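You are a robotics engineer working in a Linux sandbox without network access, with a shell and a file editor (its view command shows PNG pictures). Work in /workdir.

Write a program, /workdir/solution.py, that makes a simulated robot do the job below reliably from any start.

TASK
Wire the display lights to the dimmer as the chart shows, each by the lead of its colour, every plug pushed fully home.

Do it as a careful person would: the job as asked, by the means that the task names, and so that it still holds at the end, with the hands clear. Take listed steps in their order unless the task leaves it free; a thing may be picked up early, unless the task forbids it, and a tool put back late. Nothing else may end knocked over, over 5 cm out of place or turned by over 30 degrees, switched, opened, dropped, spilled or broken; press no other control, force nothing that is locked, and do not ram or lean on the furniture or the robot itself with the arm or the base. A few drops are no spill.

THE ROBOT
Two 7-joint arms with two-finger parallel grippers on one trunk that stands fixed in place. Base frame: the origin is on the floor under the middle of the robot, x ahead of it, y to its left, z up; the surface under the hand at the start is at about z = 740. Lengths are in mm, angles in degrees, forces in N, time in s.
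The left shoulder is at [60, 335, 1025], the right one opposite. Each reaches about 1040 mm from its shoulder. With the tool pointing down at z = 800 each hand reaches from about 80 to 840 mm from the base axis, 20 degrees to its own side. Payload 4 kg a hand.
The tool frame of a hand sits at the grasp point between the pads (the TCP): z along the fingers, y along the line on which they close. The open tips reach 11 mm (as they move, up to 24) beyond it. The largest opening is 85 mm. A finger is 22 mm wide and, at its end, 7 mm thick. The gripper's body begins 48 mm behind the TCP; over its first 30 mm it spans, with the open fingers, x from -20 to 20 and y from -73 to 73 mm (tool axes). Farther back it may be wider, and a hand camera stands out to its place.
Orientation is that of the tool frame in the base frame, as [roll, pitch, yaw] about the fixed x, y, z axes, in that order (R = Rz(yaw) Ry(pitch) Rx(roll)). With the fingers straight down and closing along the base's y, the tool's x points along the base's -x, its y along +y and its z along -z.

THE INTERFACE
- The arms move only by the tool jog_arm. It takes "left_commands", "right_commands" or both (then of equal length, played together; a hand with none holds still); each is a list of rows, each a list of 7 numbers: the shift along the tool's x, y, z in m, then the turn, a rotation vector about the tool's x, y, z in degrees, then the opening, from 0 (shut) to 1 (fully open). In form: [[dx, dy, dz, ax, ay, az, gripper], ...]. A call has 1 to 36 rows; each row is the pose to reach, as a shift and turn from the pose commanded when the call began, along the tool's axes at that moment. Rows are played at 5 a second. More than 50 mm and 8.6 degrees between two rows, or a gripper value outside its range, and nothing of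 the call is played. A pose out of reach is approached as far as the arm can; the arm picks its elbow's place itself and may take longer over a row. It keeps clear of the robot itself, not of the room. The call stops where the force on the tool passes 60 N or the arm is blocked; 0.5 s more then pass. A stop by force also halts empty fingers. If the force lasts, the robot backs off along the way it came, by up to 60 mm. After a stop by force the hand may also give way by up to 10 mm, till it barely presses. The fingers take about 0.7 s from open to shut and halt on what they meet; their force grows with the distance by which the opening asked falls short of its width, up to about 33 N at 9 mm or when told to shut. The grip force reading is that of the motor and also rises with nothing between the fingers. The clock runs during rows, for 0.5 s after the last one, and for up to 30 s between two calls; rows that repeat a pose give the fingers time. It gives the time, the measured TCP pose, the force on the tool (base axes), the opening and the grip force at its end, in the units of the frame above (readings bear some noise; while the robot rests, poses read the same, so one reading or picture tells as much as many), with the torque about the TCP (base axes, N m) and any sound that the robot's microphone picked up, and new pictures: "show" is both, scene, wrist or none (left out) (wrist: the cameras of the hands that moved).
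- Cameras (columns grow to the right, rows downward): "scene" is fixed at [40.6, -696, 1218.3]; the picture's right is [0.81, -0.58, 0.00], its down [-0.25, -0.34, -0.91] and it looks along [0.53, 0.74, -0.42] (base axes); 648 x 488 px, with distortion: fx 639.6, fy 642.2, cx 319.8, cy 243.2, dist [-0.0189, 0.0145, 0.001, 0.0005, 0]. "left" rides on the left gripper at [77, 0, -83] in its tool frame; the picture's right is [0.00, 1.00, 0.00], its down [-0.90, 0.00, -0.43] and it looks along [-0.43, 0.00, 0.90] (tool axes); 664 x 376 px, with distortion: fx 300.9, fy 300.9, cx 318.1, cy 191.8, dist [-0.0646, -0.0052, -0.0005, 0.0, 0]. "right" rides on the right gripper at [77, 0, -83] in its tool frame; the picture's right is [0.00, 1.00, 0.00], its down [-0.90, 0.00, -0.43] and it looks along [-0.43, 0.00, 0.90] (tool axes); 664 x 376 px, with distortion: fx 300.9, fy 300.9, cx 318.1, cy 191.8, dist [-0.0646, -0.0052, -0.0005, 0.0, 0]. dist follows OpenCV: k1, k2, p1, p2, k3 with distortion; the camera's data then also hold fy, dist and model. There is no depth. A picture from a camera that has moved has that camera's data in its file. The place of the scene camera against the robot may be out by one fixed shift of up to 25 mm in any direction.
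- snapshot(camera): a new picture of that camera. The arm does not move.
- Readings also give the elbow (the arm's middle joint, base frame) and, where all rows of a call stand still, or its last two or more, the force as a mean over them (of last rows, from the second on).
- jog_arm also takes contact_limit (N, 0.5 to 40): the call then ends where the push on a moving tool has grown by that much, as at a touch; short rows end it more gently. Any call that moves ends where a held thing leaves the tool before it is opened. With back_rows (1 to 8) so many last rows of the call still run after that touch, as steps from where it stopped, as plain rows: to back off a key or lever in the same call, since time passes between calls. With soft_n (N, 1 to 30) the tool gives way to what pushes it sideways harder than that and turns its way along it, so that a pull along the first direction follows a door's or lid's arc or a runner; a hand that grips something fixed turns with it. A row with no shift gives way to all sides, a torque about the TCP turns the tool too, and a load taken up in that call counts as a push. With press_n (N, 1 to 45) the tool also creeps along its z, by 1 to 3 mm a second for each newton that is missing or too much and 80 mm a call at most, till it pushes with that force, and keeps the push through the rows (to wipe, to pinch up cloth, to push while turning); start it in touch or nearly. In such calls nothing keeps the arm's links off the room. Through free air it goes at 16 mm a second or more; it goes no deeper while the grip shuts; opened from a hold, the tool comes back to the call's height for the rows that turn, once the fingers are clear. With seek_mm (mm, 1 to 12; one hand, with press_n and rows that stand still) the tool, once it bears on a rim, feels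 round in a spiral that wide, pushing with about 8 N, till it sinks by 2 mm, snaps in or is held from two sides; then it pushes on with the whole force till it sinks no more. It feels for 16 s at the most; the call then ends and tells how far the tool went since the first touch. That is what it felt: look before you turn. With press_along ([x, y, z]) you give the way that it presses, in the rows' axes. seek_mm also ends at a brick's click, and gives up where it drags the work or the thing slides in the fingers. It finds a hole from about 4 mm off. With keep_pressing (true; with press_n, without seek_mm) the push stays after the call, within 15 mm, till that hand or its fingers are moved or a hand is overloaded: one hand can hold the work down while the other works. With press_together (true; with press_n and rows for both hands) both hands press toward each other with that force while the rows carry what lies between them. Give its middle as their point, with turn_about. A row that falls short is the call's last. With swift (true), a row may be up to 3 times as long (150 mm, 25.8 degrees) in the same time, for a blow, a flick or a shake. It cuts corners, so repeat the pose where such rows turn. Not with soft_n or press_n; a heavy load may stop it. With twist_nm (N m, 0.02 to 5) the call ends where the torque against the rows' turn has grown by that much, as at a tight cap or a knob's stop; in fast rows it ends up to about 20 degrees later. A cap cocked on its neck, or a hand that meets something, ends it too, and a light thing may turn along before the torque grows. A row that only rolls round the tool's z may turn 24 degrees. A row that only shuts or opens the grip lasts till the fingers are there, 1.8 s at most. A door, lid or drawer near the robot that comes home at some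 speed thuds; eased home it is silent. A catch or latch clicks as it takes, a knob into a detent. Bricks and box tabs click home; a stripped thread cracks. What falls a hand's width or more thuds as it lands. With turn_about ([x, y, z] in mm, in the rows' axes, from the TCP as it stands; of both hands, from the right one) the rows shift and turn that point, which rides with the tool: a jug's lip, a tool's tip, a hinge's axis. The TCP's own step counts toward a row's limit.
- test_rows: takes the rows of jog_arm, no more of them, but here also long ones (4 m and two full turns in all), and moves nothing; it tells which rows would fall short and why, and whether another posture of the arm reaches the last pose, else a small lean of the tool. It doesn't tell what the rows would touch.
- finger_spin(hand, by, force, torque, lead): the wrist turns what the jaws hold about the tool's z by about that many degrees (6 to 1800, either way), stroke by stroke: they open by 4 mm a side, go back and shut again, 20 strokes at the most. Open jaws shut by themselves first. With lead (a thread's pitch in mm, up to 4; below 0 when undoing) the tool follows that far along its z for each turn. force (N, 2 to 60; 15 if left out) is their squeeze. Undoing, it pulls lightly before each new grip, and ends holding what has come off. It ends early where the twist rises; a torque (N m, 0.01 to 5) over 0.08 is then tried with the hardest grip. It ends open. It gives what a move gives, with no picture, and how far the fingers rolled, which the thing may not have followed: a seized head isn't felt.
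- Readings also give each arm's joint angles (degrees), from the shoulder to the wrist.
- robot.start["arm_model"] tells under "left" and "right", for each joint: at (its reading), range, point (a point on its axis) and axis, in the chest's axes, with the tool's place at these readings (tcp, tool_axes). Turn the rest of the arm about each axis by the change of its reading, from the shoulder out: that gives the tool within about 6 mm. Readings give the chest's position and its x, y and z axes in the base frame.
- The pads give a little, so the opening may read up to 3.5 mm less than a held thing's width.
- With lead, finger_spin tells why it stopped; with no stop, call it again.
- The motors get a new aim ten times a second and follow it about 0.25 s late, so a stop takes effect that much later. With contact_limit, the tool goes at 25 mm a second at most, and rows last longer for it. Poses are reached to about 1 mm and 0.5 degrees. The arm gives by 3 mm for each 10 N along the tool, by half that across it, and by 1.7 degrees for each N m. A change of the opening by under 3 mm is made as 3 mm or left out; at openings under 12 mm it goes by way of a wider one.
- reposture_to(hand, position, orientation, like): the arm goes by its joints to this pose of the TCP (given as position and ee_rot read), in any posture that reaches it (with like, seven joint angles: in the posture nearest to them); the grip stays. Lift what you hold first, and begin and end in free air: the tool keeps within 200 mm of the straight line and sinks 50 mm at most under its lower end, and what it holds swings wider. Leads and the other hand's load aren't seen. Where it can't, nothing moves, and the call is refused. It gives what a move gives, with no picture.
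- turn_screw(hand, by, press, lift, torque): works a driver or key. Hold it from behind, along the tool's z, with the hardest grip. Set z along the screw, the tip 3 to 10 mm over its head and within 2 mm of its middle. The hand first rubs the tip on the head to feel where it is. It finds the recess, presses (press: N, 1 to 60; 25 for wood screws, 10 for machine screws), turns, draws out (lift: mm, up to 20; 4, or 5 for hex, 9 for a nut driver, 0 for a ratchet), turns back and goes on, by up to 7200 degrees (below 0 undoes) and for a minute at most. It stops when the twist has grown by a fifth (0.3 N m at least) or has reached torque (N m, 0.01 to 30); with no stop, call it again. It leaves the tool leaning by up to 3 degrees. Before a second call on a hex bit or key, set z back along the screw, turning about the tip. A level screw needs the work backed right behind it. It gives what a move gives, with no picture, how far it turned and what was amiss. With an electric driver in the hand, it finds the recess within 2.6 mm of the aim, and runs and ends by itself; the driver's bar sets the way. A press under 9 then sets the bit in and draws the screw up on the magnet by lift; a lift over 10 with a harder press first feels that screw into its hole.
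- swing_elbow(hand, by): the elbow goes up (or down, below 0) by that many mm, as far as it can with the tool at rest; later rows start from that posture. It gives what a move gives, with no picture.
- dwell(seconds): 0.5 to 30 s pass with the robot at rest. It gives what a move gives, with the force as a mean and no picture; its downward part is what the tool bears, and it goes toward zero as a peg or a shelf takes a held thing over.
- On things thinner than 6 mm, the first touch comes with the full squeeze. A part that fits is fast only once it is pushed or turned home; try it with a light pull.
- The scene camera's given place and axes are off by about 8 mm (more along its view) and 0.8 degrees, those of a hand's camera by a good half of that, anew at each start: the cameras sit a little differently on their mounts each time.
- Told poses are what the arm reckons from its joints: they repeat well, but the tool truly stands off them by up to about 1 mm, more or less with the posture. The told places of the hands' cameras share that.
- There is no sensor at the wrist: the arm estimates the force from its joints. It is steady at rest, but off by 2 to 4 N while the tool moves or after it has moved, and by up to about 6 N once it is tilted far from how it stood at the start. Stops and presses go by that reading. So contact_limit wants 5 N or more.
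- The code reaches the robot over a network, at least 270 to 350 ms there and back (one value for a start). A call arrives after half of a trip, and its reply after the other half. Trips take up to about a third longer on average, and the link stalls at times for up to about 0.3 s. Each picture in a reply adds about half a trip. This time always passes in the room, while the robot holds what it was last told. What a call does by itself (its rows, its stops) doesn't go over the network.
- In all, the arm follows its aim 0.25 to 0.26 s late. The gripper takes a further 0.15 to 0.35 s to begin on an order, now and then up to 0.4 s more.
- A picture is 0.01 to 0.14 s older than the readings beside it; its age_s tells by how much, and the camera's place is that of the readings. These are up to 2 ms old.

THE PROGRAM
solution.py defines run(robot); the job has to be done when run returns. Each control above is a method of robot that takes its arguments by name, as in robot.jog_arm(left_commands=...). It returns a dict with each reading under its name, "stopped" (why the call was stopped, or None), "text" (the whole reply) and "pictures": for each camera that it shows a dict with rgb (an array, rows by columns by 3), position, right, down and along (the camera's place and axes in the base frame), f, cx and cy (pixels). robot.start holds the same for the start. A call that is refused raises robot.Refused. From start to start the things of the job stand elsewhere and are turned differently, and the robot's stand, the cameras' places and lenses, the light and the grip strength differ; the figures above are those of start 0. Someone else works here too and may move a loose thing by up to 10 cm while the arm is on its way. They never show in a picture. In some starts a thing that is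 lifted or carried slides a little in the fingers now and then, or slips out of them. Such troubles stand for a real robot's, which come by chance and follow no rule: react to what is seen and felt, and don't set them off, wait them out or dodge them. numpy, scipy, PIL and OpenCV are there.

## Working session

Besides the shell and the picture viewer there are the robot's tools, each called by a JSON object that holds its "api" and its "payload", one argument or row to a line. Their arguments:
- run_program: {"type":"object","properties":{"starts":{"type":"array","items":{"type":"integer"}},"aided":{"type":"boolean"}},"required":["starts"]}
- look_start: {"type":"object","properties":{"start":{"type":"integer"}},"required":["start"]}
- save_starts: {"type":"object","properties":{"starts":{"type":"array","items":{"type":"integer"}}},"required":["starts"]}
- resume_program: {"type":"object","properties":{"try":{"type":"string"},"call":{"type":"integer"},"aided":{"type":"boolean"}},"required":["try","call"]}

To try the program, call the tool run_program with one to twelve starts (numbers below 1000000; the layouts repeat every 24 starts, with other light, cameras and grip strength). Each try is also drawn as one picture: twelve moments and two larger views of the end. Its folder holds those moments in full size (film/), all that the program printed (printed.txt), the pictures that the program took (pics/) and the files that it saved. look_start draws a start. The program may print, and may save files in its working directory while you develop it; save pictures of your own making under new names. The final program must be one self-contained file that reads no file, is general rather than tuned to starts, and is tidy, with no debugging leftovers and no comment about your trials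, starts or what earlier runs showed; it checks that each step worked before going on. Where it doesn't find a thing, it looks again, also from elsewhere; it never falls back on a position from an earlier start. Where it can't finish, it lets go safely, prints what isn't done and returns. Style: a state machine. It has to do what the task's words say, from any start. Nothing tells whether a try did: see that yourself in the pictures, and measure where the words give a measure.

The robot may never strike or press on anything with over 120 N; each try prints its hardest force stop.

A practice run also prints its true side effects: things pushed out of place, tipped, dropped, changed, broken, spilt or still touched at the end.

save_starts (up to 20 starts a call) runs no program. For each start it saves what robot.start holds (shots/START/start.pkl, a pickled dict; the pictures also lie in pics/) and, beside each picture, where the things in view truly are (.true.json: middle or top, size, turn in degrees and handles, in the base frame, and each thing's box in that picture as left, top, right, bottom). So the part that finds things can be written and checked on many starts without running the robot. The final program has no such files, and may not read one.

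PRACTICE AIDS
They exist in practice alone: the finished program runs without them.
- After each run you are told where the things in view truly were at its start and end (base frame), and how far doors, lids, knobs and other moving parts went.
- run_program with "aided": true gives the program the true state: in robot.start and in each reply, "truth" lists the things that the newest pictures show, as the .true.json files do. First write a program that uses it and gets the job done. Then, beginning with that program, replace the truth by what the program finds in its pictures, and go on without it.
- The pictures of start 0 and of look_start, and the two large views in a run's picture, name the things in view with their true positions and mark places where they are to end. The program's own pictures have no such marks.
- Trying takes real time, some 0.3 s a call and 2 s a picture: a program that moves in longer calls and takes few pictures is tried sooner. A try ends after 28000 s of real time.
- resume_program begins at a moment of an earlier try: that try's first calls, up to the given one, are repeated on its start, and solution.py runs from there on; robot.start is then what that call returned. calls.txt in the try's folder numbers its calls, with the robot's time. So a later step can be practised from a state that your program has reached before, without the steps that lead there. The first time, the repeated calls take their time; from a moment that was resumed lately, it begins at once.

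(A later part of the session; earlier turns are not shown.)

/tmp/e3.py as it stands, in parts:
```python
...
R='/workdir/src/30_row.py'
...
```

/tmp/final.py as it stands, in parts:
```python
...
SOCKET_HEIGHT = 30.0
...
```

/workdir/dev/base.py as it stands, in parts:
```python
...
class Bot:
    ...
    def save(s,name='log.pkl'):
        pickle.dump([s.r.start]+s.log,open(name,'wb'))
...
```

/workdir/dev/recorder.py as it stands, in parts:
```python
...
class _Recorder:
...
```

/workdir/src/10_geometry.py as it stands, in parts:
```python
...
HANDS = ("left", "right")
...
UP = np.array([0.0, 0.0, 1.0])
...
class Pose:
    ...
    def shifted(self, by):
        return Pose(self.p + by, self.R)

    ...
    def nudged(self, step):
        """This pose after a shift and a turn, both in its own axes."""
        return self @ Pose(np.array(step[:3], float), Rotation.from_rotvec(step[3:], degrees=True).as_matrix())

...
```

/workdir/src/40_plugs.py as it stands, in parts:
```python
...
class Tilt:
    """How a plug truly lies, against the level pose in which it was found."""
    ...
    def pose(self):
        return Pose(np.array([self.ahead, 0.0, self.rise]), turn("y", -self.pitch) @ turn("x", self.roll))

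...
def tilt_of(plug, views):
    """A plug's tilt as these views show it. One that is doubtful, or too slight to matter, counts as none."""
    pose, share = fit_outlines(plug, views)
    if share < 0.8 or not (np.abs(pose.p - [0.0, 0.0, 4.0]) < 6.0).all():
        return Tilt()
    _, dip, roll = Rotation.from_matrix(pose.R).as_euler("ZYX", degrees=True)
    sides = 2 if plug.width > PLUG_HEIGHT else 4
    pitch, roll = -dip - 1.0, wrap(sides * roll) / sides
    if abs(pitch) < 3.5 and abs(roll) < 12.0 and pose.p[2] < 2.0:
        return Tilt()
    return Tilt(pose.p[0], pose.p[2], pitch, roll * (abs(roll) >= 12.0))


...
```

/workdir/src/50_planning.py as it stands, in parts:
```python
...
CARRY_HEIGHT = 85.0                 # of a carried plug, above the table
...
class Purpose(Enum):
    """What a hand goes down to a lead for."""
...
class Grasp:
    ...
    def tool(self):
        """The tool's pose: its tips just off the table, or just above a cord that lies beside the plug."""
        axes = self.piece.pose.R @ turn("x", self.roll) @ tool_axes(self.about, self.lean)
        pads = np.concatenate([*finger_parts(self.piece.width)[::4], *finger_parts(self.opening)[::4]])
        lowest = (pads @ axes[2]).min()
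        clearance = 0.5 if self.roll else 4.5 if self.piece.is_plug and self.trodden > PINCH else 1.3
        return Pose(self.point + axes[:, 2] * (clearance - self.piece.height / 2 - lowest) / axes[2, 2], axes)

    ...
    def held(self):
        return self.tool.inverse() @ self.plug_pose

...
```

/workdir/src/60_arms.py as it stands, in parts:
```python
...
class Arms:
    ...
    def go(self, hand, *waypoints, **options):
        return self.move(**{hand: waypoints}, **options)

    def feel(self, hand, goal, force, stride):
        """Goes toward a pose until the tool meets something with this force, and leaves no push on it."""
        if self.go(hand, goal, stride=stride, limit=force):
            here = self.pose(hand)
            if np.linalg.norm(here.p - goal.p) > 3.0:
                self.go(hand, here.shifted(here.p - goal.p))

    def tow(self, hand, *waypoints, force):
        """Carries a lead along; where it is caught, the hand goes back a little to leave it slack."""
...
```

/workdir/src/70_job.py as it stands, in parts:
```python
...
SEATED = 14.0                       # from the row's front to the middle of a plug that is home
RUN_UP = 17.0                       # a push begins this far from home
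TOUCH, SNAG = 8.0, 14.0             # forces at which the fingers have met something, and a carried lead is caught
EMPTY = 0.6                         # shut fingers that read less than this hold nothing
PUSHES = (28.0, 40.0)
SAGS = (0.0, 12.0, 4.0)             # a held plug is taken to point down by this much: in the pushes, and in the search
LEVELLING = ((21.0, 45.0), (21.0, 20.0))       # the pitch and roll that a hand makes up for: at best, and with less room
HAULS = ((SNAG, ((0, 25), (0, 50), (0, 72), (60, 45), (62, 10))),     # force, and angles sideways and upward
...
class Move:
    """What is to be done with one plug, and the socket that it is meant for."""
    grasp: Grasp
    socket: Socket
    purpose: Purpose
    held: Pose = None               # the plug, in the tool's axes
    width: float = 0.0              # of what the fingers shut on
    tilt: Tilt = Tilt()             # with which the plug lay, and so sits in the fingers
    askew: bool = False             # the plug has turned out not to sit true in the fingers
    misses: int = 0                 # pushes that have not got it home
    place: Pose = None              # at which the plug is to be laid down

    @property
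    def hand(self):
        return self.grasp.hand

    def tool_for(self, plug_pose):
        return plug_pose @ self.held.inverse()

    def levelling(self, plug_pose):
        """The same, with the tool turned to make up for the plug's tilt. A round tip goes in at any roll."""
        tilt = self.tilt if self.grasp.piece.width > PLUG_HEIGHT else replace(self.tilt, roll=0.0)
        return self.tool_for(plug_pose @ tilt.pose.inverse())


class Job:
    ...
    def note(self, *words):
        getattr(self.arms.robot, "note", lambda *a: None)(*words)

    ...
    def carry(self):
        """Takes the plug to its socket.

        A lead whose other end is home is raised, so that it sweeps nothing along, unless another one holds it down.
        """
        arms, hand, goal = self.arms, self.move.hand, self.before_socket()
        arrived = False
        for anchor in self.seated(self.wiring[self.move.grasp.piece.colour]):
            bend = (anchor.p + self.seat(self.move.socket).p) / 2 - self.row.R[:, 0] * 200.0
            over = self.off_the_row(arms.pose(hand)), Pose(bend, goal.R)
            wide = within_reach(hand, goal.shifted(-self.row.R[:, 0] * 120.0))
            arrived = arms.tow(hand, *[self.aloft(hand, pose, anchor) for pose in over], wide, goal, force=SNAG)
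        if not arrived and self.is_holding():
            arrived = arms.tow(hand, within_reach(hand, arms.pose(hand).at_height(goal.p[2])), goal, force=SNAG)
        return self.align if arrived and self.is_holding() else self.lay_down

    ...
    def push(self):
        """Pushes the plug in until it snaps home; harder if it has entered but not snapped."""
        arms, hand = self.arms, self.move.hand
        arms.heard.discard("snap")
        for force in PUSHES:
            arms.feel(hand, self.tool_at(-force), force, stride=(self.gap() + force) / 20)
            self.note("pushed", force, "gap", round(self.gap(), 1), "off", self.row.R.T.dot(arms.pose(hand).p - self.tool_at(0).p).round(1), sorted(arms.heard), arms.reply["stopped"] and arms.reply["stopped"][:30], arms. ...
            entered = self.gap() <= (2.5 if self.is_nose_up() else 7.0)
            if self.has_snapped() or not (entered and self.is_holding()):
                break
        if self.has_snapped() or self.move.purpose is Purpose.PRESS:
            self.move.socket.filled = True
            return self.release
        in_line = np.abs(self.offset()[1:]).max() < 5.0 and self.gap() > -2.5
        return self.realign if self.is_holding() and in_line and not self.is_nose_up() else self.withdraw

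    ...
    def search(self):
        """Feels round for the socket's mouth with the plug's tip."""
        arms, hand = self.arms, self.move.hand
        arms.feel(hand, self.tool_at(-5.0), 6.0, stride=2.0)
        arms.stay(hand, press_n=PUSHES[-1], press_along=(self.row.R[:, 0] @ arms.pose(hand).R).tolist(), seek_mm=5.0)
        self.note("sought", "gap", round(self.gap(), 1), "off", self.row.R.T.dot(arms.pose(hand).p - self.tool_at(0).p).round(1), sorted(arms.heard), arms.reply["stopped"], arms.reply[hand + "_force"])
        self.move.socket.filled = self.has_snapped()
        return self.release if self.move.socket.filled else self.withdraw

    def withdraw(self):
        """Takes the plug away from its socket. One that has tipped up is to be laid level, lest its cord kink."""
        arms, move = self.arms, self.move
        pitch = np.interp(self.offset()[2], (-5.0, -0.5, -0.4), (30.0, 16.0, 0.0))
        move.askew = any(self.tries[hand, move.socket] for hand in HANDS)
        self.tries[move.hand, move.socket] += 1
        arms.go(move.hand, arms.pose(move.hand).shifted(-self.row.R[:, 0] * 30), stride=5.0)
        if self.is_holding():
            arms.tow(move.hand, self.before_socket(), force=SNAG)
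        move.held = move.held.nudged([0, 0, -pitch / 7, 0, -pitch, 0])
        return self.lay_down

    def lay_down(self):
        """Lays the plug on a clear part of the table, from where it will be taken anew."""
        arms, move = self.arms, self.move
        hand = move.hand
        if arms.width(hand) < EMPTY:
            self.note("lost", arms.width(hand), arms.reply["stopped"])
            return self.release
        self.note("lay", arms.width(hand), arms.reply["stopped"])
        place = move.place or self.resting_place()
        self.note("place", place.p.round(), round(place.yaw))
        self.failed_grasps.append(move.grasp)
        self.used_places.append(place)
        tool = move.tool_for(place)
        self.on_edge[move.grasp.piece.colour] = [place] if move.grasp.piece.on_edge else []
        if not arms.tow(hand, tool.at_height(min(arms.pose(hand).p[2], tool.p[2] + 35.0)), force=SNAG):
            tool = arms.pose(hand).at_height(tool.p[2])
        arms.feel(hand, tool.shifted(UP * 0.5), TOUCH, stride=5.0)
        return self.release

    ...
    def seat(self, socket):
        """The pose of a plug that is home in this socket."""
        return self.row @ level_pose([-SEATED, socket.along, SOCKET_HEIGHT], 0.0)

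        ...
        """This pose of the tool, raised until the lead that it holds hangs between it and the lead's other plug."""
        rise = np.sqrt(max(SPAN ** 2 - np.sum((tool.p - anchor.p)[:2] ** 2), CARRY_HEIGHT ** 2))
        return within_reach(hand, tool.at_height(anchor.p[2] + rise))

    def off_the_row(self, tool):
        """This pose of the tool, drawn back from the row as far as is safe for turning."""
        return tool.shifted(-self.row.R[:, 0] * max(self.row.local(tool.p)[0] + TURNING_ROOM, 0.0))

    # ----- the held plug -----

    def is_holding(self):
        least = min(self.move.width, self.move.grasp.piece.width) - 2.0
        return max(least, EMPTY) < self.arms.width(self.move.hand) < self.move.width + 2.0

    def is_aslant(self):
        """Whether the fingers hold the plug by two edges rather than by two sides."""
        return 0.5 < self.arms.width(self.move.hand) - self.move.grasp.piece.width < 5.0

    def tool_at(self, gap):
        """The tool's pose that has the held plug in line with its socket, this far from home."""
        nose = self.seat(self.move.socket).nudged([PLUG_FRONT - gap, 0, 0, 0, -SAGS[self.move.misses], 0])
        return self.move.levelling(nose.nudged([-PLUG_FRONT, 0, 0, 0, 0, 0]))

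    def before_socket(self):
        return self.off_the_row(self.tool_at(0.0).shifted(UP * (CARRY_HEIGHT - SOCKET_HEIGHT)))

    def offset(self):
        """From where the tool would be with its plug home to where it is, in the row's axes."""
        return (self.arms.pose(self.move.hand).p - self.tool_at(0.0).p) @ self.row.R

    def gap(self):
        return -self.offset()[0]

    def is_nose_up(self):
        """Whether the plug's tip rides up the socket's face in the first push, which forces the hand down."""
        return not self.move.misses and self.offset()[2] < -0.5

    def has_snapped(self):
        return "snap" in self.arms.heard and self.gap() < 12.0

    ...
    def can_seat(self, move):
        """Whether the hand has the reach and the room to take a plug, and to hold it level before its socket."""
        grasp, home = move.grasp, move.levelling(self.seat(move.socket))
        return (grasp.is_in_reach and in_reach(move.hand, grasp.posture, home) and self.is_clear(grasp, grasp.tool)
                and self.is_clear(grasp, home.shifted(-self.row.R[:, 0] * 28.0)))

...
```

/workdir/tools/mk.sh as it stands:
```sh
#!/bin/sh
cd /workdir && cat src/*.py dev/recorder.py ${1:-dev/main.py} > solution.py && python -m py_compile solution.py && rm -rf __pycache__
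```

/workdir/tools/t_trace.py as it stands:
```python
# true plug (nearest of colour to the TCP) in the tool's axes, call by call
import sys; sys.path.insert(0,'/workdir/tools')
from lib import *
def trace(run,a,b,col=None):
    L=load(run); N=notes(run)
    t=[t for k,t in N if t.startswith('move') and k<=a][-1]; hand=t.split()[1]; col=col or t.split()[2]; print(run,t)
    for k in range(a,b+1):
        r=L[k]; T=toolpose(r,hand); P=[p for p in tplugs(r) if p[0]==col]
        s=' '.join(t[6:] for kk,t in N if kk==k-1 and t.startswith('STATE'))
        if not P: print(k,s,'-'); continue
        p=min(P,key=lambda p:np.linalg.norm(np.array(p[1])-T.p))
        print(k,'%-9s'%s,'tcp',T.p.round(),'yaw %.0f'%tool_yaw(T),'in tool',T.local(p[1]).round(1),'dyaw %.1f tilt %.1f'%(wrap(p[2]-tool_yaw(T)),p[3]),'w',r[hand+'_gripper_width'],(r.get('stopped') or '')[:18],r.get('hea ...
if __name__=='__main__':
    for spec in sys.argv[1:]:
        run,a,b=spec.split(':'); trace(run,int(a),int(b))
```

```bash
cd /workdir && python tools/t_trace.py 029_start19:114:126 029_start54:106:120 029_start99:111:126 | cut -c1-150; grep -h "pushed" runs/029_start19/notes.txt | head -8 | cut -c1-170
```

```text
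029_start19 move left blue [502. -71.] 83 arc 0.0 shift -4.0 lean 0.0 roll 0.0 I about 0.0 pin 68 trod 153 for COMB 320
114           tcp [501. -74. 839.] yaw 82 in tool [-9.6 -0.4 92.3] dyaw 1.5 tilt 85.0 w 26.4  
115 descend   tcp [503. -72. 791.] yaw 84 in tool [-6.6  0.4 44. ] dyaw -0.4 tilt 85.0 w 26.4  
116           tcp [502. -72. 769.] yaw 84 in tool [-7.8 -0.7 23.2] dyaw 0.6 tilt 90.0 w 26.4  
117 grip      tcp [502. -72. 769.] yaw 84 in tool [-5.7  0.3 22.7] dyaw -0.4 tilt 90.0 w 16.0  
118 lift      tcp [500. -86. 848.] yaw 84 in tool [-6.3 -0.1 22.3] dyaw -0.4 tilt 90.0 w 16.0  
119 carry     tcp [436. 145. 953.] yaw 0 in tool [-5.8 -0.2 22.8] dyaw -0.3 tilt 97.0 w 16.0  
120           tcp [549. 220. 847.] yaw -0 in tool [-5.9 -0.  23.7] dyaw 0.2 tilt 99.0 w 16.0  
121 align     tcp [620. 220. 792.] yaw 0 in tool [-6.6  0.2 23.6] dyaw -0.2 tilt 100.0 w 16.0  
122           tcp [622. 220. 792.] yaw -0 in tool [-6.9 -0.1 23.1] dyaw 0.2 tilt 99.0 w 16.0  
123 push      tcp [634. 220. 791.] yaw -0 in tool [-6.7  0.1 23.5] dyaw 0.2 tilt 96.0 w 16.0 stopped in row 13  
124 withdraw  tcp [605. 220. 792.] yaw -0 in tool [-6.5  0.  23.5] dyaw 0.2 tilt 96.0 w 16.0  
125           tcp [548. 220. 847.] yaw 0 in tool [-5.9  0.4 24.3] dyaw -0.2 tilt 95.0 w 16.0  
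126 lay_down  tcp [543. 220. 806.] yaw 0 in tool [-6.1 -0.2 23.5] dyaw -0.2 tilt 74.0 w 16.0  
029_start54 move left blue [485. -75.] 139 arc 0.0 shift -4.0 lean 0.0 roll 0.0 O about 0.0 pin 0 trod 0 for INSERT 320
106           tcp [488. -78. 834.] yaw 140 in tool [-3.7  1.2 87.5] dyaw 4.5 tilt 90.0 w 26.4  
107 descend   tcp [490. -78. 788.] yaw 144 in tool [-5.5  1.8 42.4] dyaw -0.1 tilt 90.0 w 26.4  
108           tcp [489. -78. 765.] yaw 144 in tool [-5.8  1.1 19.3] dyaw -0.5 tilt 90.0 w 26.4  
109 grip      tcp [490. -78. 766.] yaw 144 in tool [-6.5  0.4 19.7] dyaw -0.5 tilt 90.0 w 15.8  
110 lift      tcp [501. -87. 844.] yaw 145 in tool [-6.6  1.1 19.4] dyaw -0.6 tilt 90.0 w 15.8  
111 carry     tcp [ 496.  188. 1063.] yaw 15 in tool [-6.7 -0.4 19.2] dyaw -0.1 tilt 93.0 w 15.8  
112           tcp [600. 369. 844.] yaw -0 in tool [-6.7 -0.5 19.2] dyaw 0.1 tilt 92.0 w 15.8  
113 align     tcp [675. 370. 789.] yaw -0 in tool [-6.4 -0.5 19.4] dyaw 0.1 tilt 93.0 w 15.8  
114           tcp [675. 369. 790.] yaw -0 in tool [-6.2 -0.7 19.5] dyaw 0.1 tilt 93.0 w 15.8  
115 push      tcp [681. 368. 789.] yaw -0 in tool [-6.2 -0.3 19.6] dyaw 0.4 tilt 92.0 w 15.8 stopped in row 10  
116 withdraw  tcp [652. 369. 789.] yaw -0 in tool [-6.2 -0.8 20. ] dyaw 0.3 tilt 93.0 w 15.8  
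117           tcp [600. 369. 844.] yaw 0 in tool [-6.  -0.2 19.2] dyaw 0.0 tilt 93.0 w 15.8  
118 lay_down  tcp [592. 370. 803.] yaw 0 in tool [-6.7 -0.4 19.9] dyaw -0.0 tilt 76.0 w 15.8  
119           tcp [592. 370. 770.] yaw 0 in tool [-6.2 -0.2 19.6] dyaw -0.1 tilt 77.0 w 15.8  
120 release   tcp [593. 370. 768.] yaw 0 in tool [-10.7  -6.9  18.2] dyaw 38.9 tilt 82.0 w 71.0  
029_start99 move left blue [570. 163.] 117 arc 0.0 shift -9.0 lean 0.0 roll 0.0 O about 0.0 pin 0 trod 2 for INSERT 20
111           tcp [573. 153. 837.] yaw 117 in tool [-9.4  0.2 88.8] dyaw 2.6 tilt 93.0 w 26.0  
112 descend   tcp [573. 154. 788.] yaw 117 in tool [-8.4  0.1 39.5] dyaw 2.6 tilt 93.0 w 26.0  
113           tcp [574. 153. 765.] yaw 117 in tool [-9.7  0.5 17.2] dyaw 2.6 tilt 93.0 w 26.0  
114 grip      tcp [574. 153. 765.] yaw 117 in tool [-9.7  0.6 16.4] dyaw -0.4 tilt 97.0 w 16.3  
115 lift      tcp [580. 139. 845.] yaw 117 in tool [-9.7  0.  16.6] dyaw -0.4 tilt 97.0 w 16.3  
116 carry     tcp [599. 119. 844.] yaw -0 in tool [-9.8  0.8 16.5] dyaw 0.1 tilt 97.0 w 16.3  
117 align     tcp [668. 120. 788.] yaw 0 in tool [-9.9  0.5 16.4] dyaw 0.0 tilt 97.0 w 16.3  
118           tcp [669. 119. 790.] yaw -0 in tool [-10.1  -0.2  16.5] dyaw 0.0 tilt 96.0 w 16.3  
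119 push      tcp [677. 120. 789.] yaw -0 in tool [-10.    0.5  16.3] dyaw 0.2 tilt 96.0 w 16.1 stopped in row 10  
120 realign   tcp [668. 120. 790.] yaw 0 in tool [-10.4   0.4  16.7] dyaw -0.3 tilt 97.0 w 16.1  
121           tcp [666. 119. 784.] yaw -0 in tool [-9.9  0.2 16.4] dyaw 0.1 tilt 109.0 w 16.1  
122 push      tcp [676. 119. 783.] yaw -0 in tool [-9.3  0.4 16.1] dyaw 0.1 tilt 112.0 w 16.1 stopped in row 12  
123           tcp [695. 117. 776.] yaw -1 in tool [-0.9  0.3 11.4] dyaw -0.4 tilt 153.0 w 16.1 stopped in row 20  
124 withdraw  tcp [667. 117. 776.] yaw -0 in tool [-1.  -0.3 11.1] dyaw -0.6 tilt 153.0 w 16.1  
125           tcp [598. 119. 837.] yaw -0 in tool [-1.  -0.4 11.2] dyaw 0.0 tilt 155.0 w 16.1  
126 lay_down  tcp [533. 200. 806.] yaw 0 in tool [-1.   0.1 11.4] dyaw 0.0 tilt 114.0 w 16.1  
49 pushed 28.0 gap -1.4 off [1.4 0.1 0.2] ['snap'] stopped in row 16 (right hand) [-2.8, -1.2, 0.2]
65 pushed 28.0 gap -2.8 off [2.8 0.3 0.4] ['snap'] stopped in row 17 (right hand) [-1.9, -0.2, 1.7]
85 pushed 28.0 gap -0.4 off [ 0.4 -0.4  0.1] ['snap'] stopped in row 15 (left hand): [-5.1, 3.3, 1.6]
123 pushed 28.0 gap 4.4 off [-4.4  0.1 -0.8] [] stopped in row 13 (left hand): [-2.2, 2.0, -0.8]
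147 pushed 28.0 gap -0.6 off [ 0.6 -0.2  0. ] ['snap'] stopped in row 15 (right hand) [-4.3, -0.3, -0.1]
166 pushed 28.0 gap -0.4 off [ 0.4 -0.2 -0. ] ['snap'] stopped in row 16 (left hand): [-4.9, 1.4, 2.3]
184 pushed 28.0 gap -1.2 off [1.2 0.1 0.4] ['snap'] stopped in row 16 (right hand) [-4.5, 0.8, 2.9]
201 pushed 28.0 gap 1.1 off [-1.1 -0.3  0.2] ['snap'] stopped in row 15 (left hand): [-4.7, 1.4, 1.1]
```

```bash
cd /workdir && python - <<'EOF'
def rep(a,b):
    global s
    assert s.count(a)==1,(s.count(a),a)
    s=s.replace(a,b)
p='src/40_plugs.py'; s=open(p).read()
rep('abs(pitch) < 3.5 and abs(roll) < 12.0 and pose.p[2] < 2.0','abs(pitch) < 2.5 and abs(roll) < 12.0 and pose.p[2] < 1.4')
open(p,'w').write(s)
p='src/70_job.py'; s=open(p).read()
rep('''SAGS = (0.0, 12.0, 4.0)             # a held plug is taken to point down by this much: in the pushes, and in the search
''','')
rep('''RUN_UP = 17.0                       # a push begins this far from home
''','''RUN_UP, ENTERED = 17.0, 6.0         # from home: where a push begins, and where the tip is surely in the socket
''')
rep('''    misses: int = 0                 # pushes that have not got it home
''','')
rep('''            entered = self.gap() <= (2.5 if self.is_nose_up() else 7.0)
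            if self.has_snapped() or not (entered and self.is_holding()):
''','''            if self.has_snapped() or self.gap() > ENTERED or not self.is_holding():
''')
a=s.index('        in_line = np.abs(self.offset()'); b=s.index('        arms.feel(hand, self.tool_at(-5.0), 6.0')
s=s[:a]+'''        in_line = np.abs(self.offset()[1:]).max() < 3.0 and self.gap() > -2.5
        if self.is_holding() and in_line:
            return self.search
        pitch = np.interp(self.offset()[2], (-5.0, -1.0), (30.0, 0.0))
        return self.withdraw(pitch)

    def search(self):
        """Backs off, and feels round for the socket's mouth with the plug's tip."""
        arms, move, hand = self.arms, self.move, self.move.hand
        arms.go(hand, self.tool_at(RUN_UP), stride=5.0)
        if not self.is_aslant():
            move.tilt = replace(move.tilt, roll=0.0)
        if not (arms.go(hand, self.tool_at(RUN_UP)) and self.is_holding()):
            return self.withdraw
'''+s[b:]
rep('''        if self.is_holding() and in_line:
            return self.search
        pitch = np.interp(self.offset()[2], (-5.0, -1.0), (30.0, 0.0))
        return self.withdraw(pitch)
''','''        if self.is_holding() and in_line:
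            return self.search
        tipped = np.interp(self.offset()[2], (-5.0, -1.0), (30.0, 0.0))     # a tip that rides up forces the hand down
        self.move.held = self.move.held.nudged([0, 0, -tipped / 7, 0, -tipped, 0])
        return self.withdraw
''')
a=s.index('    def withdraw(self):'); b=s.index('    def lay_down(self):')
s=s[:a]+'''    def withdraw(self):
        """Takes the plug away from its socket, to lay it down and take it anew."""
        arms, move = self.arms, self.move
        move.askew = any(self.tries[hand, move.socket] for hand in HANDS)
        self.tries[move.hand, move.socket] += 1
        drawn = arms.pose(move.hand).shifted(-self.row.R[:, 0] * 30)
        arms.go(move.hand, drawn, stride=5.0)
        if self.is_holding():
            arms.tow(move.hand, self.off_the_row(drawn.shifted(UP * (CARRY_HEIGHT - SOCKET_HEIGHT))), force=SNAG)
        return self.lay_down

'''+s[b:]
a=s.index('        nose = self.seat(self.move.socket)'); b=s.index('    def before_socket')
s=s[:a]+'''        return self.move.levelling(self.seat(self.move.socket).nudged([-gap, 0, 0, 0, 0, 0]))

'''+s[b:]
a=s.index('    def before_socket'); b=s.index('    def offset')
s=s[:a]+s[b:]
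rep('''        arms, hand, goal = self.arms, self.move.hand, self.before_socket()
        arrived = False
''','''        arms, hand, arrived = self.arms, self.move.hand, False
        goal = self.drawn_up(self.tool_at(0.0))
''')
rep('''self.off_the_row(drawn.shifted(UP * (CARRY_HEIGHT - SOCKET_HEIGHT))), force=SNAG)''','''self.drawn_up(drawn), force=SNAG)''')
rep('''    # ----- the held plug -----
''','''    def drawn_up(self, tool):
        """The pose in which a plug is carried, in front of the socket at which the tool has this pose."""
        return self.off_the_row(tool.shifted(UP * (CARRY_HEIGHT - SOCKET_HEIGHT)))

    # ----- the held plug -----
''')
a=s.index('    def is_nose_up'); b=s.index('    def has_snapped')
s=s[:a]+s[b:]
open(p,'w').write(s)
EOF
sed -n '/def push(self)/,/def lay_down/p' src/70_job.py | grep -v self.note
cat > dev/t_err.py <<'EOF'


class DevJob(Job):
    def survey(self):
        if self.arms.reply['time']>560 or sum(s.filled for s in self.sockets)>=4: return self.finish
        return super().survey()
    def gauge(self):
        state=super().gauge(); move=self.move
        if not hasattr(self,'rng'): self.rng=np.random.default_rng(int(abs(self.row.p[0])*1000))
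        if move.purpose is Purpose.INSERT and not self.tries['err',move.grasp.piece.colour] and move.tilt==Tilt():
            self.tries['err',move.grasp.piece.colour]+=1
            pitch=float(self.rng.choice([-12,-9,-6,6,9,12])); rise=float(self.rng.choice([0,0,-1.5,1.5]))
            g=replace(move.grasp,lean=20.0 if pitch>10 else 10.0 if pitch>0 else move.grasp.lean)
            m=replace(move,grasp=g,held=g.held,tilt=Tilt(0.0,rise,pitch,0.0))
            if self.can_seat(m): self.move=m; self.note('KINK','true error: pitch',-pitch,'rise',-rise)
        return state
def run(robot):
    robot=_Recorder(robot); job=DevJob(robot)
    try: job.run()
    finally:
        robot.save(); _pk.dump(((job.row.p,job.row.R) if job.row else None,{h:(m.p,m.R) for h,m in job.arms.mounts.items()},[(s.kind,s.along) for s in job.sockets]),open('cal2.pkl','wb'))
EOF
tools/mk.sh dev/t_err.py; grep -n "before_socket\|misses\|SAGS\|nose_up" src/70_job.py
```

```text
    def push(self):
        """Pushes the plug in until it snaps home; harder if it has entered but not snapped."""
        arms, hand = self.arms, self.move.hand
        arms.heard.discard("snap")
        for force in PUSHES:
            arms.feel(hand, self.tool_at(-force), force, stride=(self.gap() + force) / 20)
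            if self.has_snapped() or self.gap() > ENTERED or not self.is_holding():
                break
        if self.has_snapped() or self.move.purpose is Purpose.PRESS:
            self.move.socket.filled = True
            return self.release
        in_line = np.abs(self.offset()[1:]).max() < 3.0 and self.gap() > -2.5
        if self.is_holding() and in_line:
            return self.search
        tipped = np.interp(self.offset()[2], (-5.0, -1.0), (30.0, 0.0))     # a tip that rides up forces the hand down
        self.move.held = self.move.held.nudged([0, 0, -tipped / 7, 0, -tipped, 0])
        return self.withdraw

    def search(self):
        """Backs off, and feels round for the socket's mouth with the plug's tip."""
        arms, move, hand = self.arms, self.move, self.move.hand
        arms.go(hand, self.tool_at(RUN_UP), stride=5.0)
        if not self.is_aslant():
            move.tilt = replace(move.tilt, roll=0.0)
        if not (arms.go(hand, self.tool_at(RUN_UP)) and self.is_holding()):
            return self.withdraw
        arms.feel(hand, self.tool_at(-5.0), 6.0, stride=2.0)
        arms.stay(hand, press_n=PUSHES[-1], press_along=(self.row.R[:, 0] @ arms.pose(hand).R).tolist(), seek_mm=5.0)
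        self.move.socket.filled = self.has_snapped()
        return self.release if self.move.socket.filled else self.withdraw

    def withdraw(self):
        """Takes the plug away from its socket, to lay it down and take it anew."""
        arms, move = self.arms, self.move
        move.askew = any(self.tries[hand, move.socket] for hand in HANDS)
        self.tries[move.hand, move.socket] += 1
        drawn = arms.pose(move.hand).shifted(-self.row.R[:, 0] * 30)
        arms.go(move.hand, drawn, stride=5.0)
        if self.is_holding():
            arms.tow(move.hand, self.drawn_up(drawn), force=SNAG)
        return self.lay_down

    def lay_down(self):
```

{"api": "run_program", "payload": {
  "starts": [151,152,154,155,156,157,158,160],
  "aided": true
}}

```text
start 151: the program ran to its end; ended at 380 s after 112 calls; force stops 0; side effects: none; picture: runs/030_start151/film.png
truly, at the start (base frame, mm): red lead middle [434.0, 156.0, 740.0]; red plug middle [497.0, 25.0, 746.0], turned -144.0 degrees; red plug middle [539.0, 56.0, 746.0], turned -144.0 degrees; blue lead middle [554.0, -249.0, 743.0]; blue plug middle [598.0, -112.0, 746.0], turned -28.0 degrees; blue plug middle [644.0, -136.0, 746.0], turned -28.0 degrees; yellow lead middle [628.0, 265.0, 743.0]; yellow plug middle [598.0, 124.0, 746.0], turned 178.0 degrees; yellow plug middle [649.0, 122.0, 746.0], turned 178.0 degrees; black lead middle [629.0, -171.0, 744.0]; black plug middle [570.0, -43.0, 746.0], turned 15.0 degrees; black plug middle [620.0, -29.0, 746.0], turned 15.0 degrees
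truly, at the end (base frame, mm): red lead middle [530.0, 139.0, 747.0]; red plug middle [497.0, 22.0, 746.0], turned -143.0 degrees; red plug middle [696.0, 60.0, 770.0], turned -90.0 degrees; blue lead middle [554.0, -249.0, 743.0]; blue plug middle [598.0, -112.0, 746.0], turned -28.0 degrees; blue plug middle [644.0, -136.0, 746.0], turned -27.0 degrees; yellow lead middle [599.0, -169.0, 756.0]; yellow plug middle [696.0, -320.0, 769.0], turned -90.0 degrees; yellow plug middle [695.0, -21.0, 770.0], turned -89.0 degrees; black lead middle [604.0, -168.0, 750.0]; black plug middle [570.0, -43.0, 746.0], turned 5.0 degrees; black plug middle [695.0, -60.0, 771.0], turned -90.0 degrees
Not done: the red lead is not plugged into its light.
Not done: the blue lead is not plugged into the dimmer.
Not done: the blue lead is not plugged into its light.
Not done: the black lead is not plugged into its light.

start 152: the program ran to its end; ended at 436 s after 148 calls; force stops 0; side effects: none; picture: runs/030_start152/film.png
truly, at the start (base frame, mm): red lead middle [377.0, 200.0, 743.0]; red plug middle [311.0, 71.0, 746.0], turned 163.0 degrees; red plug middle [361.0, 56.0, 746.0], turned 163.0 degrees; blue lead middle [469.0, -63.0, 746.0]; blue plug middle [443.0, 82.0, 746.0], turned -13.0 degrees; blue plug middle [494.0, 71.0, 746.0], turned -13.0 degrees; yellow lead middle [504.0, 289.0, 743.0]; yellow plug middle [460.0, 151.0, 746.0], turned 173.0 degrees; yellow plug middle [512.0, 144.0, 746.0], turned 173.0 degrees; black lead middle [482.0, -133.0, 743.0]; black plug middle [393.0, -19.0, 746.0], turned 28.0 degrees; black plug middle [439.0, 5.0, 746.0], turned 28.0 degrees; wiring chart middle [831.0, 73.0, 873.0], turned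 -84.0 degrees
truly, at the end (base frame, mm): red lead middle [402.0, 198.0, 748.0]; red plug middle [311.0, 71.0, 746.0], turned 165.0 degrees; red plug middle [546.0, 110.0, 771.0], turned -90.0 degrees; blue lead middle [473.0, -45.0, 750.0]; blue plug middle [546.0, 70.0, 770.0], turned -89.0 degrees; blue plug middle [493.0, 73.0, 746.0], turned -18.0 degrees; yellow lead middle [489.0, 162.0, 747.0]; yellow plug middle [409.0, 83.0, 746.0], turned -180.0 degrees; yellow plug middle [546.0, 30.0, 769.0], turned -91.0 degrees; black lead middle [433.0, -116.0, 746.0]; black plug middle [382.0, -4.0, 746.0], turned -11.0 degrees; black plug middle [546.0, -10.0, 769.0], turned -90.0 degrees
Not done: the red lead is not plugged into its light.
Not done: the blue lead is not plugged into its light.
Not done: the yellow lead is not plugged into its light.
Not done: the black lead is not plugged into its light.

start 154: the program ran to its end; ended at 331 s after 94 calls; force stops 0; side effects: none; picture: runs/030_start154/film.png
truly, at the start (base frame, mm): red lead middle [501.0, 102.0, 743.0]; red plug middle [415.0, -14.0, 746.0], turned 155.0 degrees; red plug middle [462.0, -37.0, 746.0], turned 154.0 degrees; blue lead middle [500.0, -395.0, 743.0]; blue plug middle [485.0, -251.0, 746.0], turned -4.0 degrees; blue plug middle [537.0, -255.0, 746.0], turned -4.0 degrees; yellow lead middle [465.0, 150.0, 744.0]; yellow plug middle [524.0, 17.0, 746.0], turned -148.0 degrees; yellow plug middle [565.0, 47.0, 746.0], turned -143.0 degrees; black lead middle [383.0, -334.0, 743.0]; black plug middle [351.0, -193.0, 746.0], turned 3.0 degrees; black plug middle [403.0, -191.0, 746.0], turned 3.0 degrees
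truly, at the end (base frame, mm): red lead middle [472.0, 51.0, 743.0]; red plug middle [374.0, -87.0, 746.0], turned 132.0 degrees; red plug middle [463.0, -47.0, 746.0], turned 132.0 degrees; blue lead middle [484.0, 51.0, 759.0]; blue plug middle [596.0, 220.0, 770.0], turned -90.0 degrees; blue plug middle [596.0, -80.0, 770.0], turned -90.0 degrees; yellow lead middle [469.0, -46.0, 765.0]; yellow plug middle [596.0, -120.0, 770.0], turned -90.0 degrees; yellow plug middle [586.0, 62.0, 748.0], turned -85.0 degrees; black lead middle [454.0, -278.0, 748.0]; black plug middle [349.0, -192.0, 746.0], turned -7.0 degrees; black plug middle [596.0, -160.0, 771.0], turned -90.0 degrees
Not done: the red lead is not plugged into the dimmer.
Not done: the red lead is not plugged into its light.
Not done: the yellow lead is not plugged into its light.
Not done: the black lead is not plugged into its light.

start 155: the program ran to its end; ended at 491 s after 162 calls; force stops 0; side effects: none; picture: runs/030_start155/film.png
truly, at the start (base frame, mm): red lead middle [463.0, 203.0, 743.0]; red plug middle [482.0, 59.0, 746.0], turned -162.0 degrees; red plug middle [532.0, 75.0, 746.0], turned -162.0 degrees; blue lead middle [509.0, -162.0, 743.0]; blue plug middle [511.0, -18.0, 746.0], turned -17.0 degrees; blue plug middle [562.0, -29.0, 746.0], turned -15.0 degrees; yellow lead middle [612.0, 173.0, 743.0]; yellow plug middle [582.0, 31.0, 746.0], turned 179.0 degrees; yellow plug middle [634.0, 30.0, 746.0], turned 179.0 degrees; black lead middle [398.0, -259.0, 742.0]; black plug middle [447.0, -119.0, 746.0], turned -30.0 degrees; black plug middle [518.0, -172.0, 747.0], turned -47.0 degrees
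truly, at the end (base frame, mm): red lead middle [519.0, 167.0, 747.0]; red plug middle [482.0, 59.0, 746.0], turned -158.0 degrees; red plug middle [646.0, 60.0, 770.0], turned -90.0 degrees; blue lead middle [533.0, -62.0, 749.0]; blue plug middle [646.0, 20.0, 770.0], turned -89.0 degrees; blue plug middle [464.0, 57.0, 746.0], turned 4.0 degrees; yellow lead middle [489.0, 46.0, 747.0]; yellow plug middle [464.0, -91.0, 746.0], turned -154.0 degrees; yellow plug middle [646.0, -20.0, 770.0], turned -90.0 degrees; black lead middle [490.0, -153.0, 747.0]; black plug middle [412.0, -36.0, 746.0], turned -11.0 degrees; black plug middle [646.0, -60.0, 769.0], turned -90.0 degrees
Not done: the red lead is not plugged into its light.
Not done: the blue lead is not plugged into its light.
Not done: the yellow lead is not plugged into its light.
Not done: the black lead is not plugged into its light.

start 156: the program ran to its end; ended at 441 s after 135 calls; force stops 0; side effects: none; picture: runs/030_start156/film.png
truly, at the start (base frame, mm): red lead middle [508.0, 246.0, 743.0]; red plug middle [477.0, 131.0, 746.0], turned 141.0 degrees; red plug middle [518.0, 99.0, 746.0], turned 141.0 degrees; blue lead middle [483.0, -206.0, 744.0]; blue plug middle [537.0, -76.0, 746.0], turned -35.0 degrees; blue plug middle [585.0, -99.0, 746.0], turned -32.0 degrees; yellow lead middle [612.0, 343.0, 743.0]; yellow plug middle [537.0, 231.0, 746.0], turned 140.0 degrees; yellow plug middle [577.0, 198.0, 746.0], turned 140.0 degrees; black lead middle [406.0, -199.0, 743.0]; black plug middle [421.0, -55.0, 746.0], turned -14.0 degrees; black plug middle [470.0, -70.0, 746.0], turned -22.0 degrees
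truly, at the end (base frame, mm): red lead middle [518.0, 60.0, 751.0]; red plug middle [646.0, 110.0, 770.0], turned -90.0 degrees; red plug middle [596.0, -23.0, 748.0], turned 177.0 degrees; blue lead middle [547.0, 219.0, 761.0]; blue plug middle [646.0, 71.0, 770.0], turned -92.0 degrees; blue plug middle [646.0, 370.0, 770.0], turned -90.0 degrees; yellow lead middle [586.0, 165.0, 749.0]; yellow plug middle [459.0, 251.0, 746.0], turned 84.0 degrees; yellow plug middle [646.0, 30.0, 770.0], turned -90.0 degrees; black lead middle [408.0, -198.0, 743.0]; black plug middle [419.0, -55.0, 746.0], turned -11.0 degrees; black plug middle [471.0, -66.0, 746.0], turned -20.0 degrees
Not done: the red lead is not plugged into its light.
Not done: the yellow lead is not plugged into its light.
Not done: the black lead is not plugged into the dimmer.
Not done: the black lead is not plugged into its light.

start 157: the program ran to its end; ended at 586 s after 192 calls; force stops 0; side effects: none; picture: runs/030_start157/film.png
truly, at the start (base frame, mm): red lead middle [495.0, 321.0, 743.0]; red plug middle [404.0, 199.0, 746.0], turned 153.0 degrees; red plug middle [458.0, 190.0, 746.0], turned 153.0 degrees; blue lead middle [608.0, -235.0, 743.0]; blue plug middle [574.0, -100.0, 746.0], turned 13.0 degrees; blue plug middle [624.0, -89.0, 746.0], turned 13.0 degrees; yellow lead middle [490.0, 248.0, 744.0]; yellow plug middle [533.0, 110.0, 746.0], turned -152.0 degrees; yellow plug middle [579.0, 134.0, 746.0], turned -153.0 degrees; black lead middle [425.0, -203.0, 743.0]; black plug middle [430.0, -59.0, 746.0], turned -12.0 degrees; black plug middle [480.0, -70.0, 746.0], turned -12.0 degrees
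truly, at the end (base frame, mm): red lead middle [547.0, 204.0, 748.0]; red plug middle [431.0, 108.0, 747.0], turned 129.0 degrees; red plug middle [646.0, 110.0, 771.0], turned -90.0 degrees; blue lead middle [471.0, 11.0, 747.0]; blue plug middle [646.0, 70.0, 770.0], turned -90.0 degrees; blue plug middle [506.0, -174.0, 746.0], turned -140.0 degrees; yellow lead middle [537.0, 96.0, 749.0]; yellow plug middle [646.0, 30.0, 770.0], turned -90.0 degrees; yellow plug middle [513.0, -36.0, 747.0], turned -168.0 degrees; black lead middle [456.0, -192.0, 743.0]; black plug middle [429.0, -58.0, 746.0], turned -12.0 degrees; black plug middle [543.0, -85.0, 748.0], turned -82.0 degrees
Not done: the red lead is not plugged into its light.
Not done: the blue lead is not plugged into its light.
Not done: the yellow lead is not plugged into its light.
Not done: the black lead is not plugged into the dimmer.
Not done: the black lead is not plugged into its light.

start 158: the program ran to its end; ended at 422 s after 137 calls; force stops 0; side effects: none; picture: runs/030_start158/film.png
truly, at the start (base frame, mm): red lead middle [507.0, 126.0, 743.0]; red plug middle [508.0, -18.0, 746.0], turned -169.0 degrees; red plug middle [559.0, -9.0, 746.0], turned -169.0 degrees; blue lead middle [586.0, -217.0, 743.0]; blue plug middle [525.0, -85.0, 746.0], turned 12.0 degrees; blue plug middle [575.0, -75.0, 746.0], turned 12.0 degrees; yellow lead middle [585.0, 200.0, 743.0]; yellow plug middle [567.0, 57.0, 746.0], turned -177.0 degrees; yellow plug middle [619.0, 60.0, 746.0], turned -177.0 degrees; black lead middle [499.0, -404.0, 743.0]; black plug middle [503.0, -259.0, 746.0], turned -12.0 degrees; black plug middle [554.0, -270.0, 746.0], turned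 -12.0 degrees
truly, at the end (base frame, mm): red lead middle [524.0, 86.0, 748.0]; red plug middle [496.0, -28.0, 746.0], turned -135.0 degrees; red plug middle [696.0, 10.0, 770.0], turned -90.0 degrees; blue lead middle [577.0, -151.0, 747.0]; blue plug middle [512.0, -62.0, 746.0], turned -22.0 degrees; blue plug middle [696.0, -30.0, 770.0], turned -90.0 degrees; yellow lead middle [624.0, 82.0, 746.0]; yellow plug middle [566.0, 52.0, 746.0], turned -152.0 degrees; yellow plug middle [696.0, -70.0, 770.0], turned -91.0 degrees; black lead middle [577.0, -239.0, 748.0]; black plug middle [420.0, -184.0, 746.0], turned 37.0 degrees; black plug middle [696.0, -110.0, 770.0], turned -90.0 degrees
Not done: the red lead is not plugged into its light.
Not done: the blue lead is not plugged into its light.
Not done: the yellow lead is not plugged into its light.
Not done: the black lead is not plugged into its light.

start 160: the program ran to its end; ended at 617 s after 196 calls; force stops 0; side effects: none; picture: runs/030_start160/film.png
truly, at the start (base frame, mm): red lead middle [462.0, 161.0, 743.0]; red plug middle [422.0, 16.0, 746.0], turned 173.0 degrees; red plug middle [472.0, 23.0, 746.0], turned 177.0 degrees; blue lead middle [563.0, -247.0, 743.0]; blue plug middle [480.0, -129.0, 746.0], turned 24.0 degrees; blue plug middle [528.0, -107.0, 746.0], turned 24.0 degrees; yellow lead middle [530.0, 132.0, 743.0]; yellow plug middle [535.0, -12.0, 746.0], turned -169.0 degrees; yellow plug middle [586.0, -2.0, 746.0], turned -168.0 degrees; black lead middle [421.0, -399.0, 743.0]; black plug middle [444.0, -256.0, 746.0], turned -20.0 degrees; black plug middle [493.0, -273.0, 746.0], turned -20.0 degrees
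truly, at the end (base frame, mm): red lead middle [500.0, -34.0, 752.0]; red plug middle [646.0, -40.0, 769.0], turned -90.0 degrees; red plug middle [631.0, -41.0, 781.0], turned -99.0 degrees; blue lead middle [556.0, -219.0, 743.0]; blue plug middle [446.0, -124.0, 746.0], turned 61.0 degrees; blue plug middle [513.0, -91.0, 746.0], turned 13.0 degrees; yellow lead middle [586.0, 21.0, 748.0]; yellow plug middle [645.0, -119.0, 770.0], turned -94.0 degrees; yellow plug middle [520.0, -45.0, 746.0], turned 177.0 degrees; black lead middle [524.0, -268.0, 748.0]; black plug middle [394.0, -173.0, 746.0], turned 27.0 degrees; black plug middle [646.0, -160.0, 770.0], turned -90.0 degrees
Not done: the red lead is not plugged into its light.
Not done: the blue lead is not plugged into the dimmer.
Not done: the blue lead is not plugged into its light.
Not done: the yellow lead is not plugged into its light.
Not done: the black lead is not plugged into its light.
```

```bash
cd /workdir; python tools/brief.py -a 030_start{151,152,154,155,156,157,158} | grep -o "\(TILT[^)]*)\|KINK\).*" | sed 's/KINK true error: //; s/>s-[49] p[0-9]* t[0-9]* I h[-0-9.]*//' | cut -c1-200; python tools/brief.py -a 030_start160 | cut -c1-330
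```

```text
pitch -6.0 rise -0.0  w12.0 P gap0.2 SNAP
pitch 6.0 rise 1.5  w16.0 P gap4.2 off[-4.2 -0.2 -2.4] P gap-0.7 SNAP
pitch -6.0 rise -1.5  w12.0 P gap8.5 off[-8.5 -0.7 0.8] S gap0.0 off[-0. -0.5 7.4] lay [589 59] 1
TILT(z5.8 p6 r0 L10.0 I)  w16.1 P gap1.4 SNAP
pitch 9.0 rise 1.5  w16.1 P gap4.4 off[-4.4 -0.4 -3.7] P gap3.8 off[-3.8 -0.5 -3.3] lay [400 30] -1
pitch 12.0 rise 1.5  w12.0 P gap9.0 off[-9.  1. -0.5] S gap-4.6 SNAP
pitch -9.0 rise 1.5  w12.0 P gap0.9 SNAP
pitch -6.0 rise 1.5  w16.0 P gap5.0 off[-5. -0.6 1.2] P gap-2.9 SNAP
pitch 12.0 rise -1.5  w16.0 P gap6.6 off[-6.6 0.6 -1.6] S gap-3.3 SNAP
pitch -6.0 rise -0.0  w12.0 P gap7.8 off[-7.8 0.6 2.1] S gap-4.8 SNAP
pitch -9.0 rise -0.0  w15.9 P gap7.4 off[-7.4 -1.7 0.8] S gap-7.4 off[7.4 0.3 8.3] lay [459 -20] 0
pitch 12.0 rise -0.0  w15.9 P gap7.6 off[-7.6 -2.1 -1.3] S gap-8.9 off[ 8.9  0.5 -10.7] lay [459 20] 25
pitch -6.0 rise -0.0  w11.8 P gap-0.5 SNAP
pitch 6.0 rise -0.0  w11.8 P gap0.1 SNAP
pitch 9.0 rise -0.0  w15.8 P gap5.1 off[-5.1 0.5 -2.2] P gap-7.6 off[ 7.6  0. -13.3] lay [499 50] 0
pitch -12.0 rise -1.5  w11.9 P gap-9.6 off[ 9.6 -1.9 -0.6] P gap-10.1 off[10.1 -2.3 -0.9] lay [539 10] 0
pitch -12.0 rise 1.5  w16.0 P gap8.9 off[-8.9 -0.4 1.3] S gap1.0 off[-1.  0.6 6.7] lay [539 30] 0
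pitch 9.0 rise 1.5  w16.0 P gap8.8 off[-8.8 -0.9 -2.2] S gap-3.3 SNAP
pitch 12.0 rise -0.0  w12.0 P gap7.2 off[-7.2 -0.8 -6.4] lay [479 90] -1
TILT(z2.3 p-3 r19 L10.0 I)  w12.0 P gap0.5 SNAP
pitch -9.0 rise -0.0  w12.0 P gap8.8 off[-8.8 -1. -0.4] S gap1.1 off[-1.1 -1.  8.5] lay [539 -90] 1
pitch 9.0 rise -0.0  w16.0 P gap5.7 off[-5.7 0.3 -2.8] P gap3.2 off[-3.2 0.3 -2.2] S gap-3.3 SNAP
pitch -9.0 rise -1.5  w12.1 P gap8.2 off[-8.2 -3.8 -1.9] lay [569 -72] 0
pitch 12.0 rise -0.0  w12.1 P gap6.4 off[-6.4 0.4 -3.2] lay [ 569 -112 ] 0
== 030_start160
23 r yel 586,-3,-78 s-4 I-20 KINK true error: pitch 9.0 rise -1.5 >s-4 p0 t0 I h0.2 w16.0 P gap3.3 off[-3.3 0.4 -0.9] P gap2.0 off[-2.  0.5 -1.2] S gap4.7 off[-4.7 0.2 -1.4] lay [499 -60] 0
50 r blu 528,-108,114 s-4 I20 KINK true error: pitch 12.0 rise -0.0 >s-4 p0 t0 I h-0.1 w16.0 P gap8.2 off[-8.2 1.3 -0.2] S gap-3.1 off[ 3.1 0.1 -1. ] lay [459 -80] 1
77 r bla 493,-275,70 s-4 I-60 KINK true error: pitch 6.0 rise -0.0 >s-4 p0 t16 I h0.4 w12.0 P gap-0.6 SNAP
93 l yel 525,-23,-62 s-4 L10 I-20 >s-4 p0 t0 I h0.0 w16.0 P gap-0.8 SNAP
109 l red 450,-36,-137 s-4 I60 | l red 522,26,-138 arc96 L60 >arc96 p0 t38 L h2.0 w2.5 lay [499 60] -113
125 l red 561,-20,-114 s-4 I60 | l red 563,-18,-116 s37 C60 >s37 p0 t0 C h0.3 | l red 561,-20,-116 s-4 C60 >s10 p0 t79 L h-0.6 w12.0 lay [539 40] -117
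145 l red 542,37,-124 s4 A L60 | l red 566,79,-122 arc48 L60 >arc48 p0 t80 L h2.0 w2.8 lay [479 180] -72
162 l red 485,183,-98 s-4 I60 KINK true error: pitch 6.0 rise -1.5 >s-4 p0 t21 I h0.1 w12.0 P gap4.6 SNAP
179 l blu 422,-95,100 s-9 I20 | l blu 416,-96,-60 s-4 L10 I20 | l blu 433,-138,118 arc60 A L20 >arc60 p1 t4 L h0.4 w3.2 lay [ 479 -120 ] 168
```

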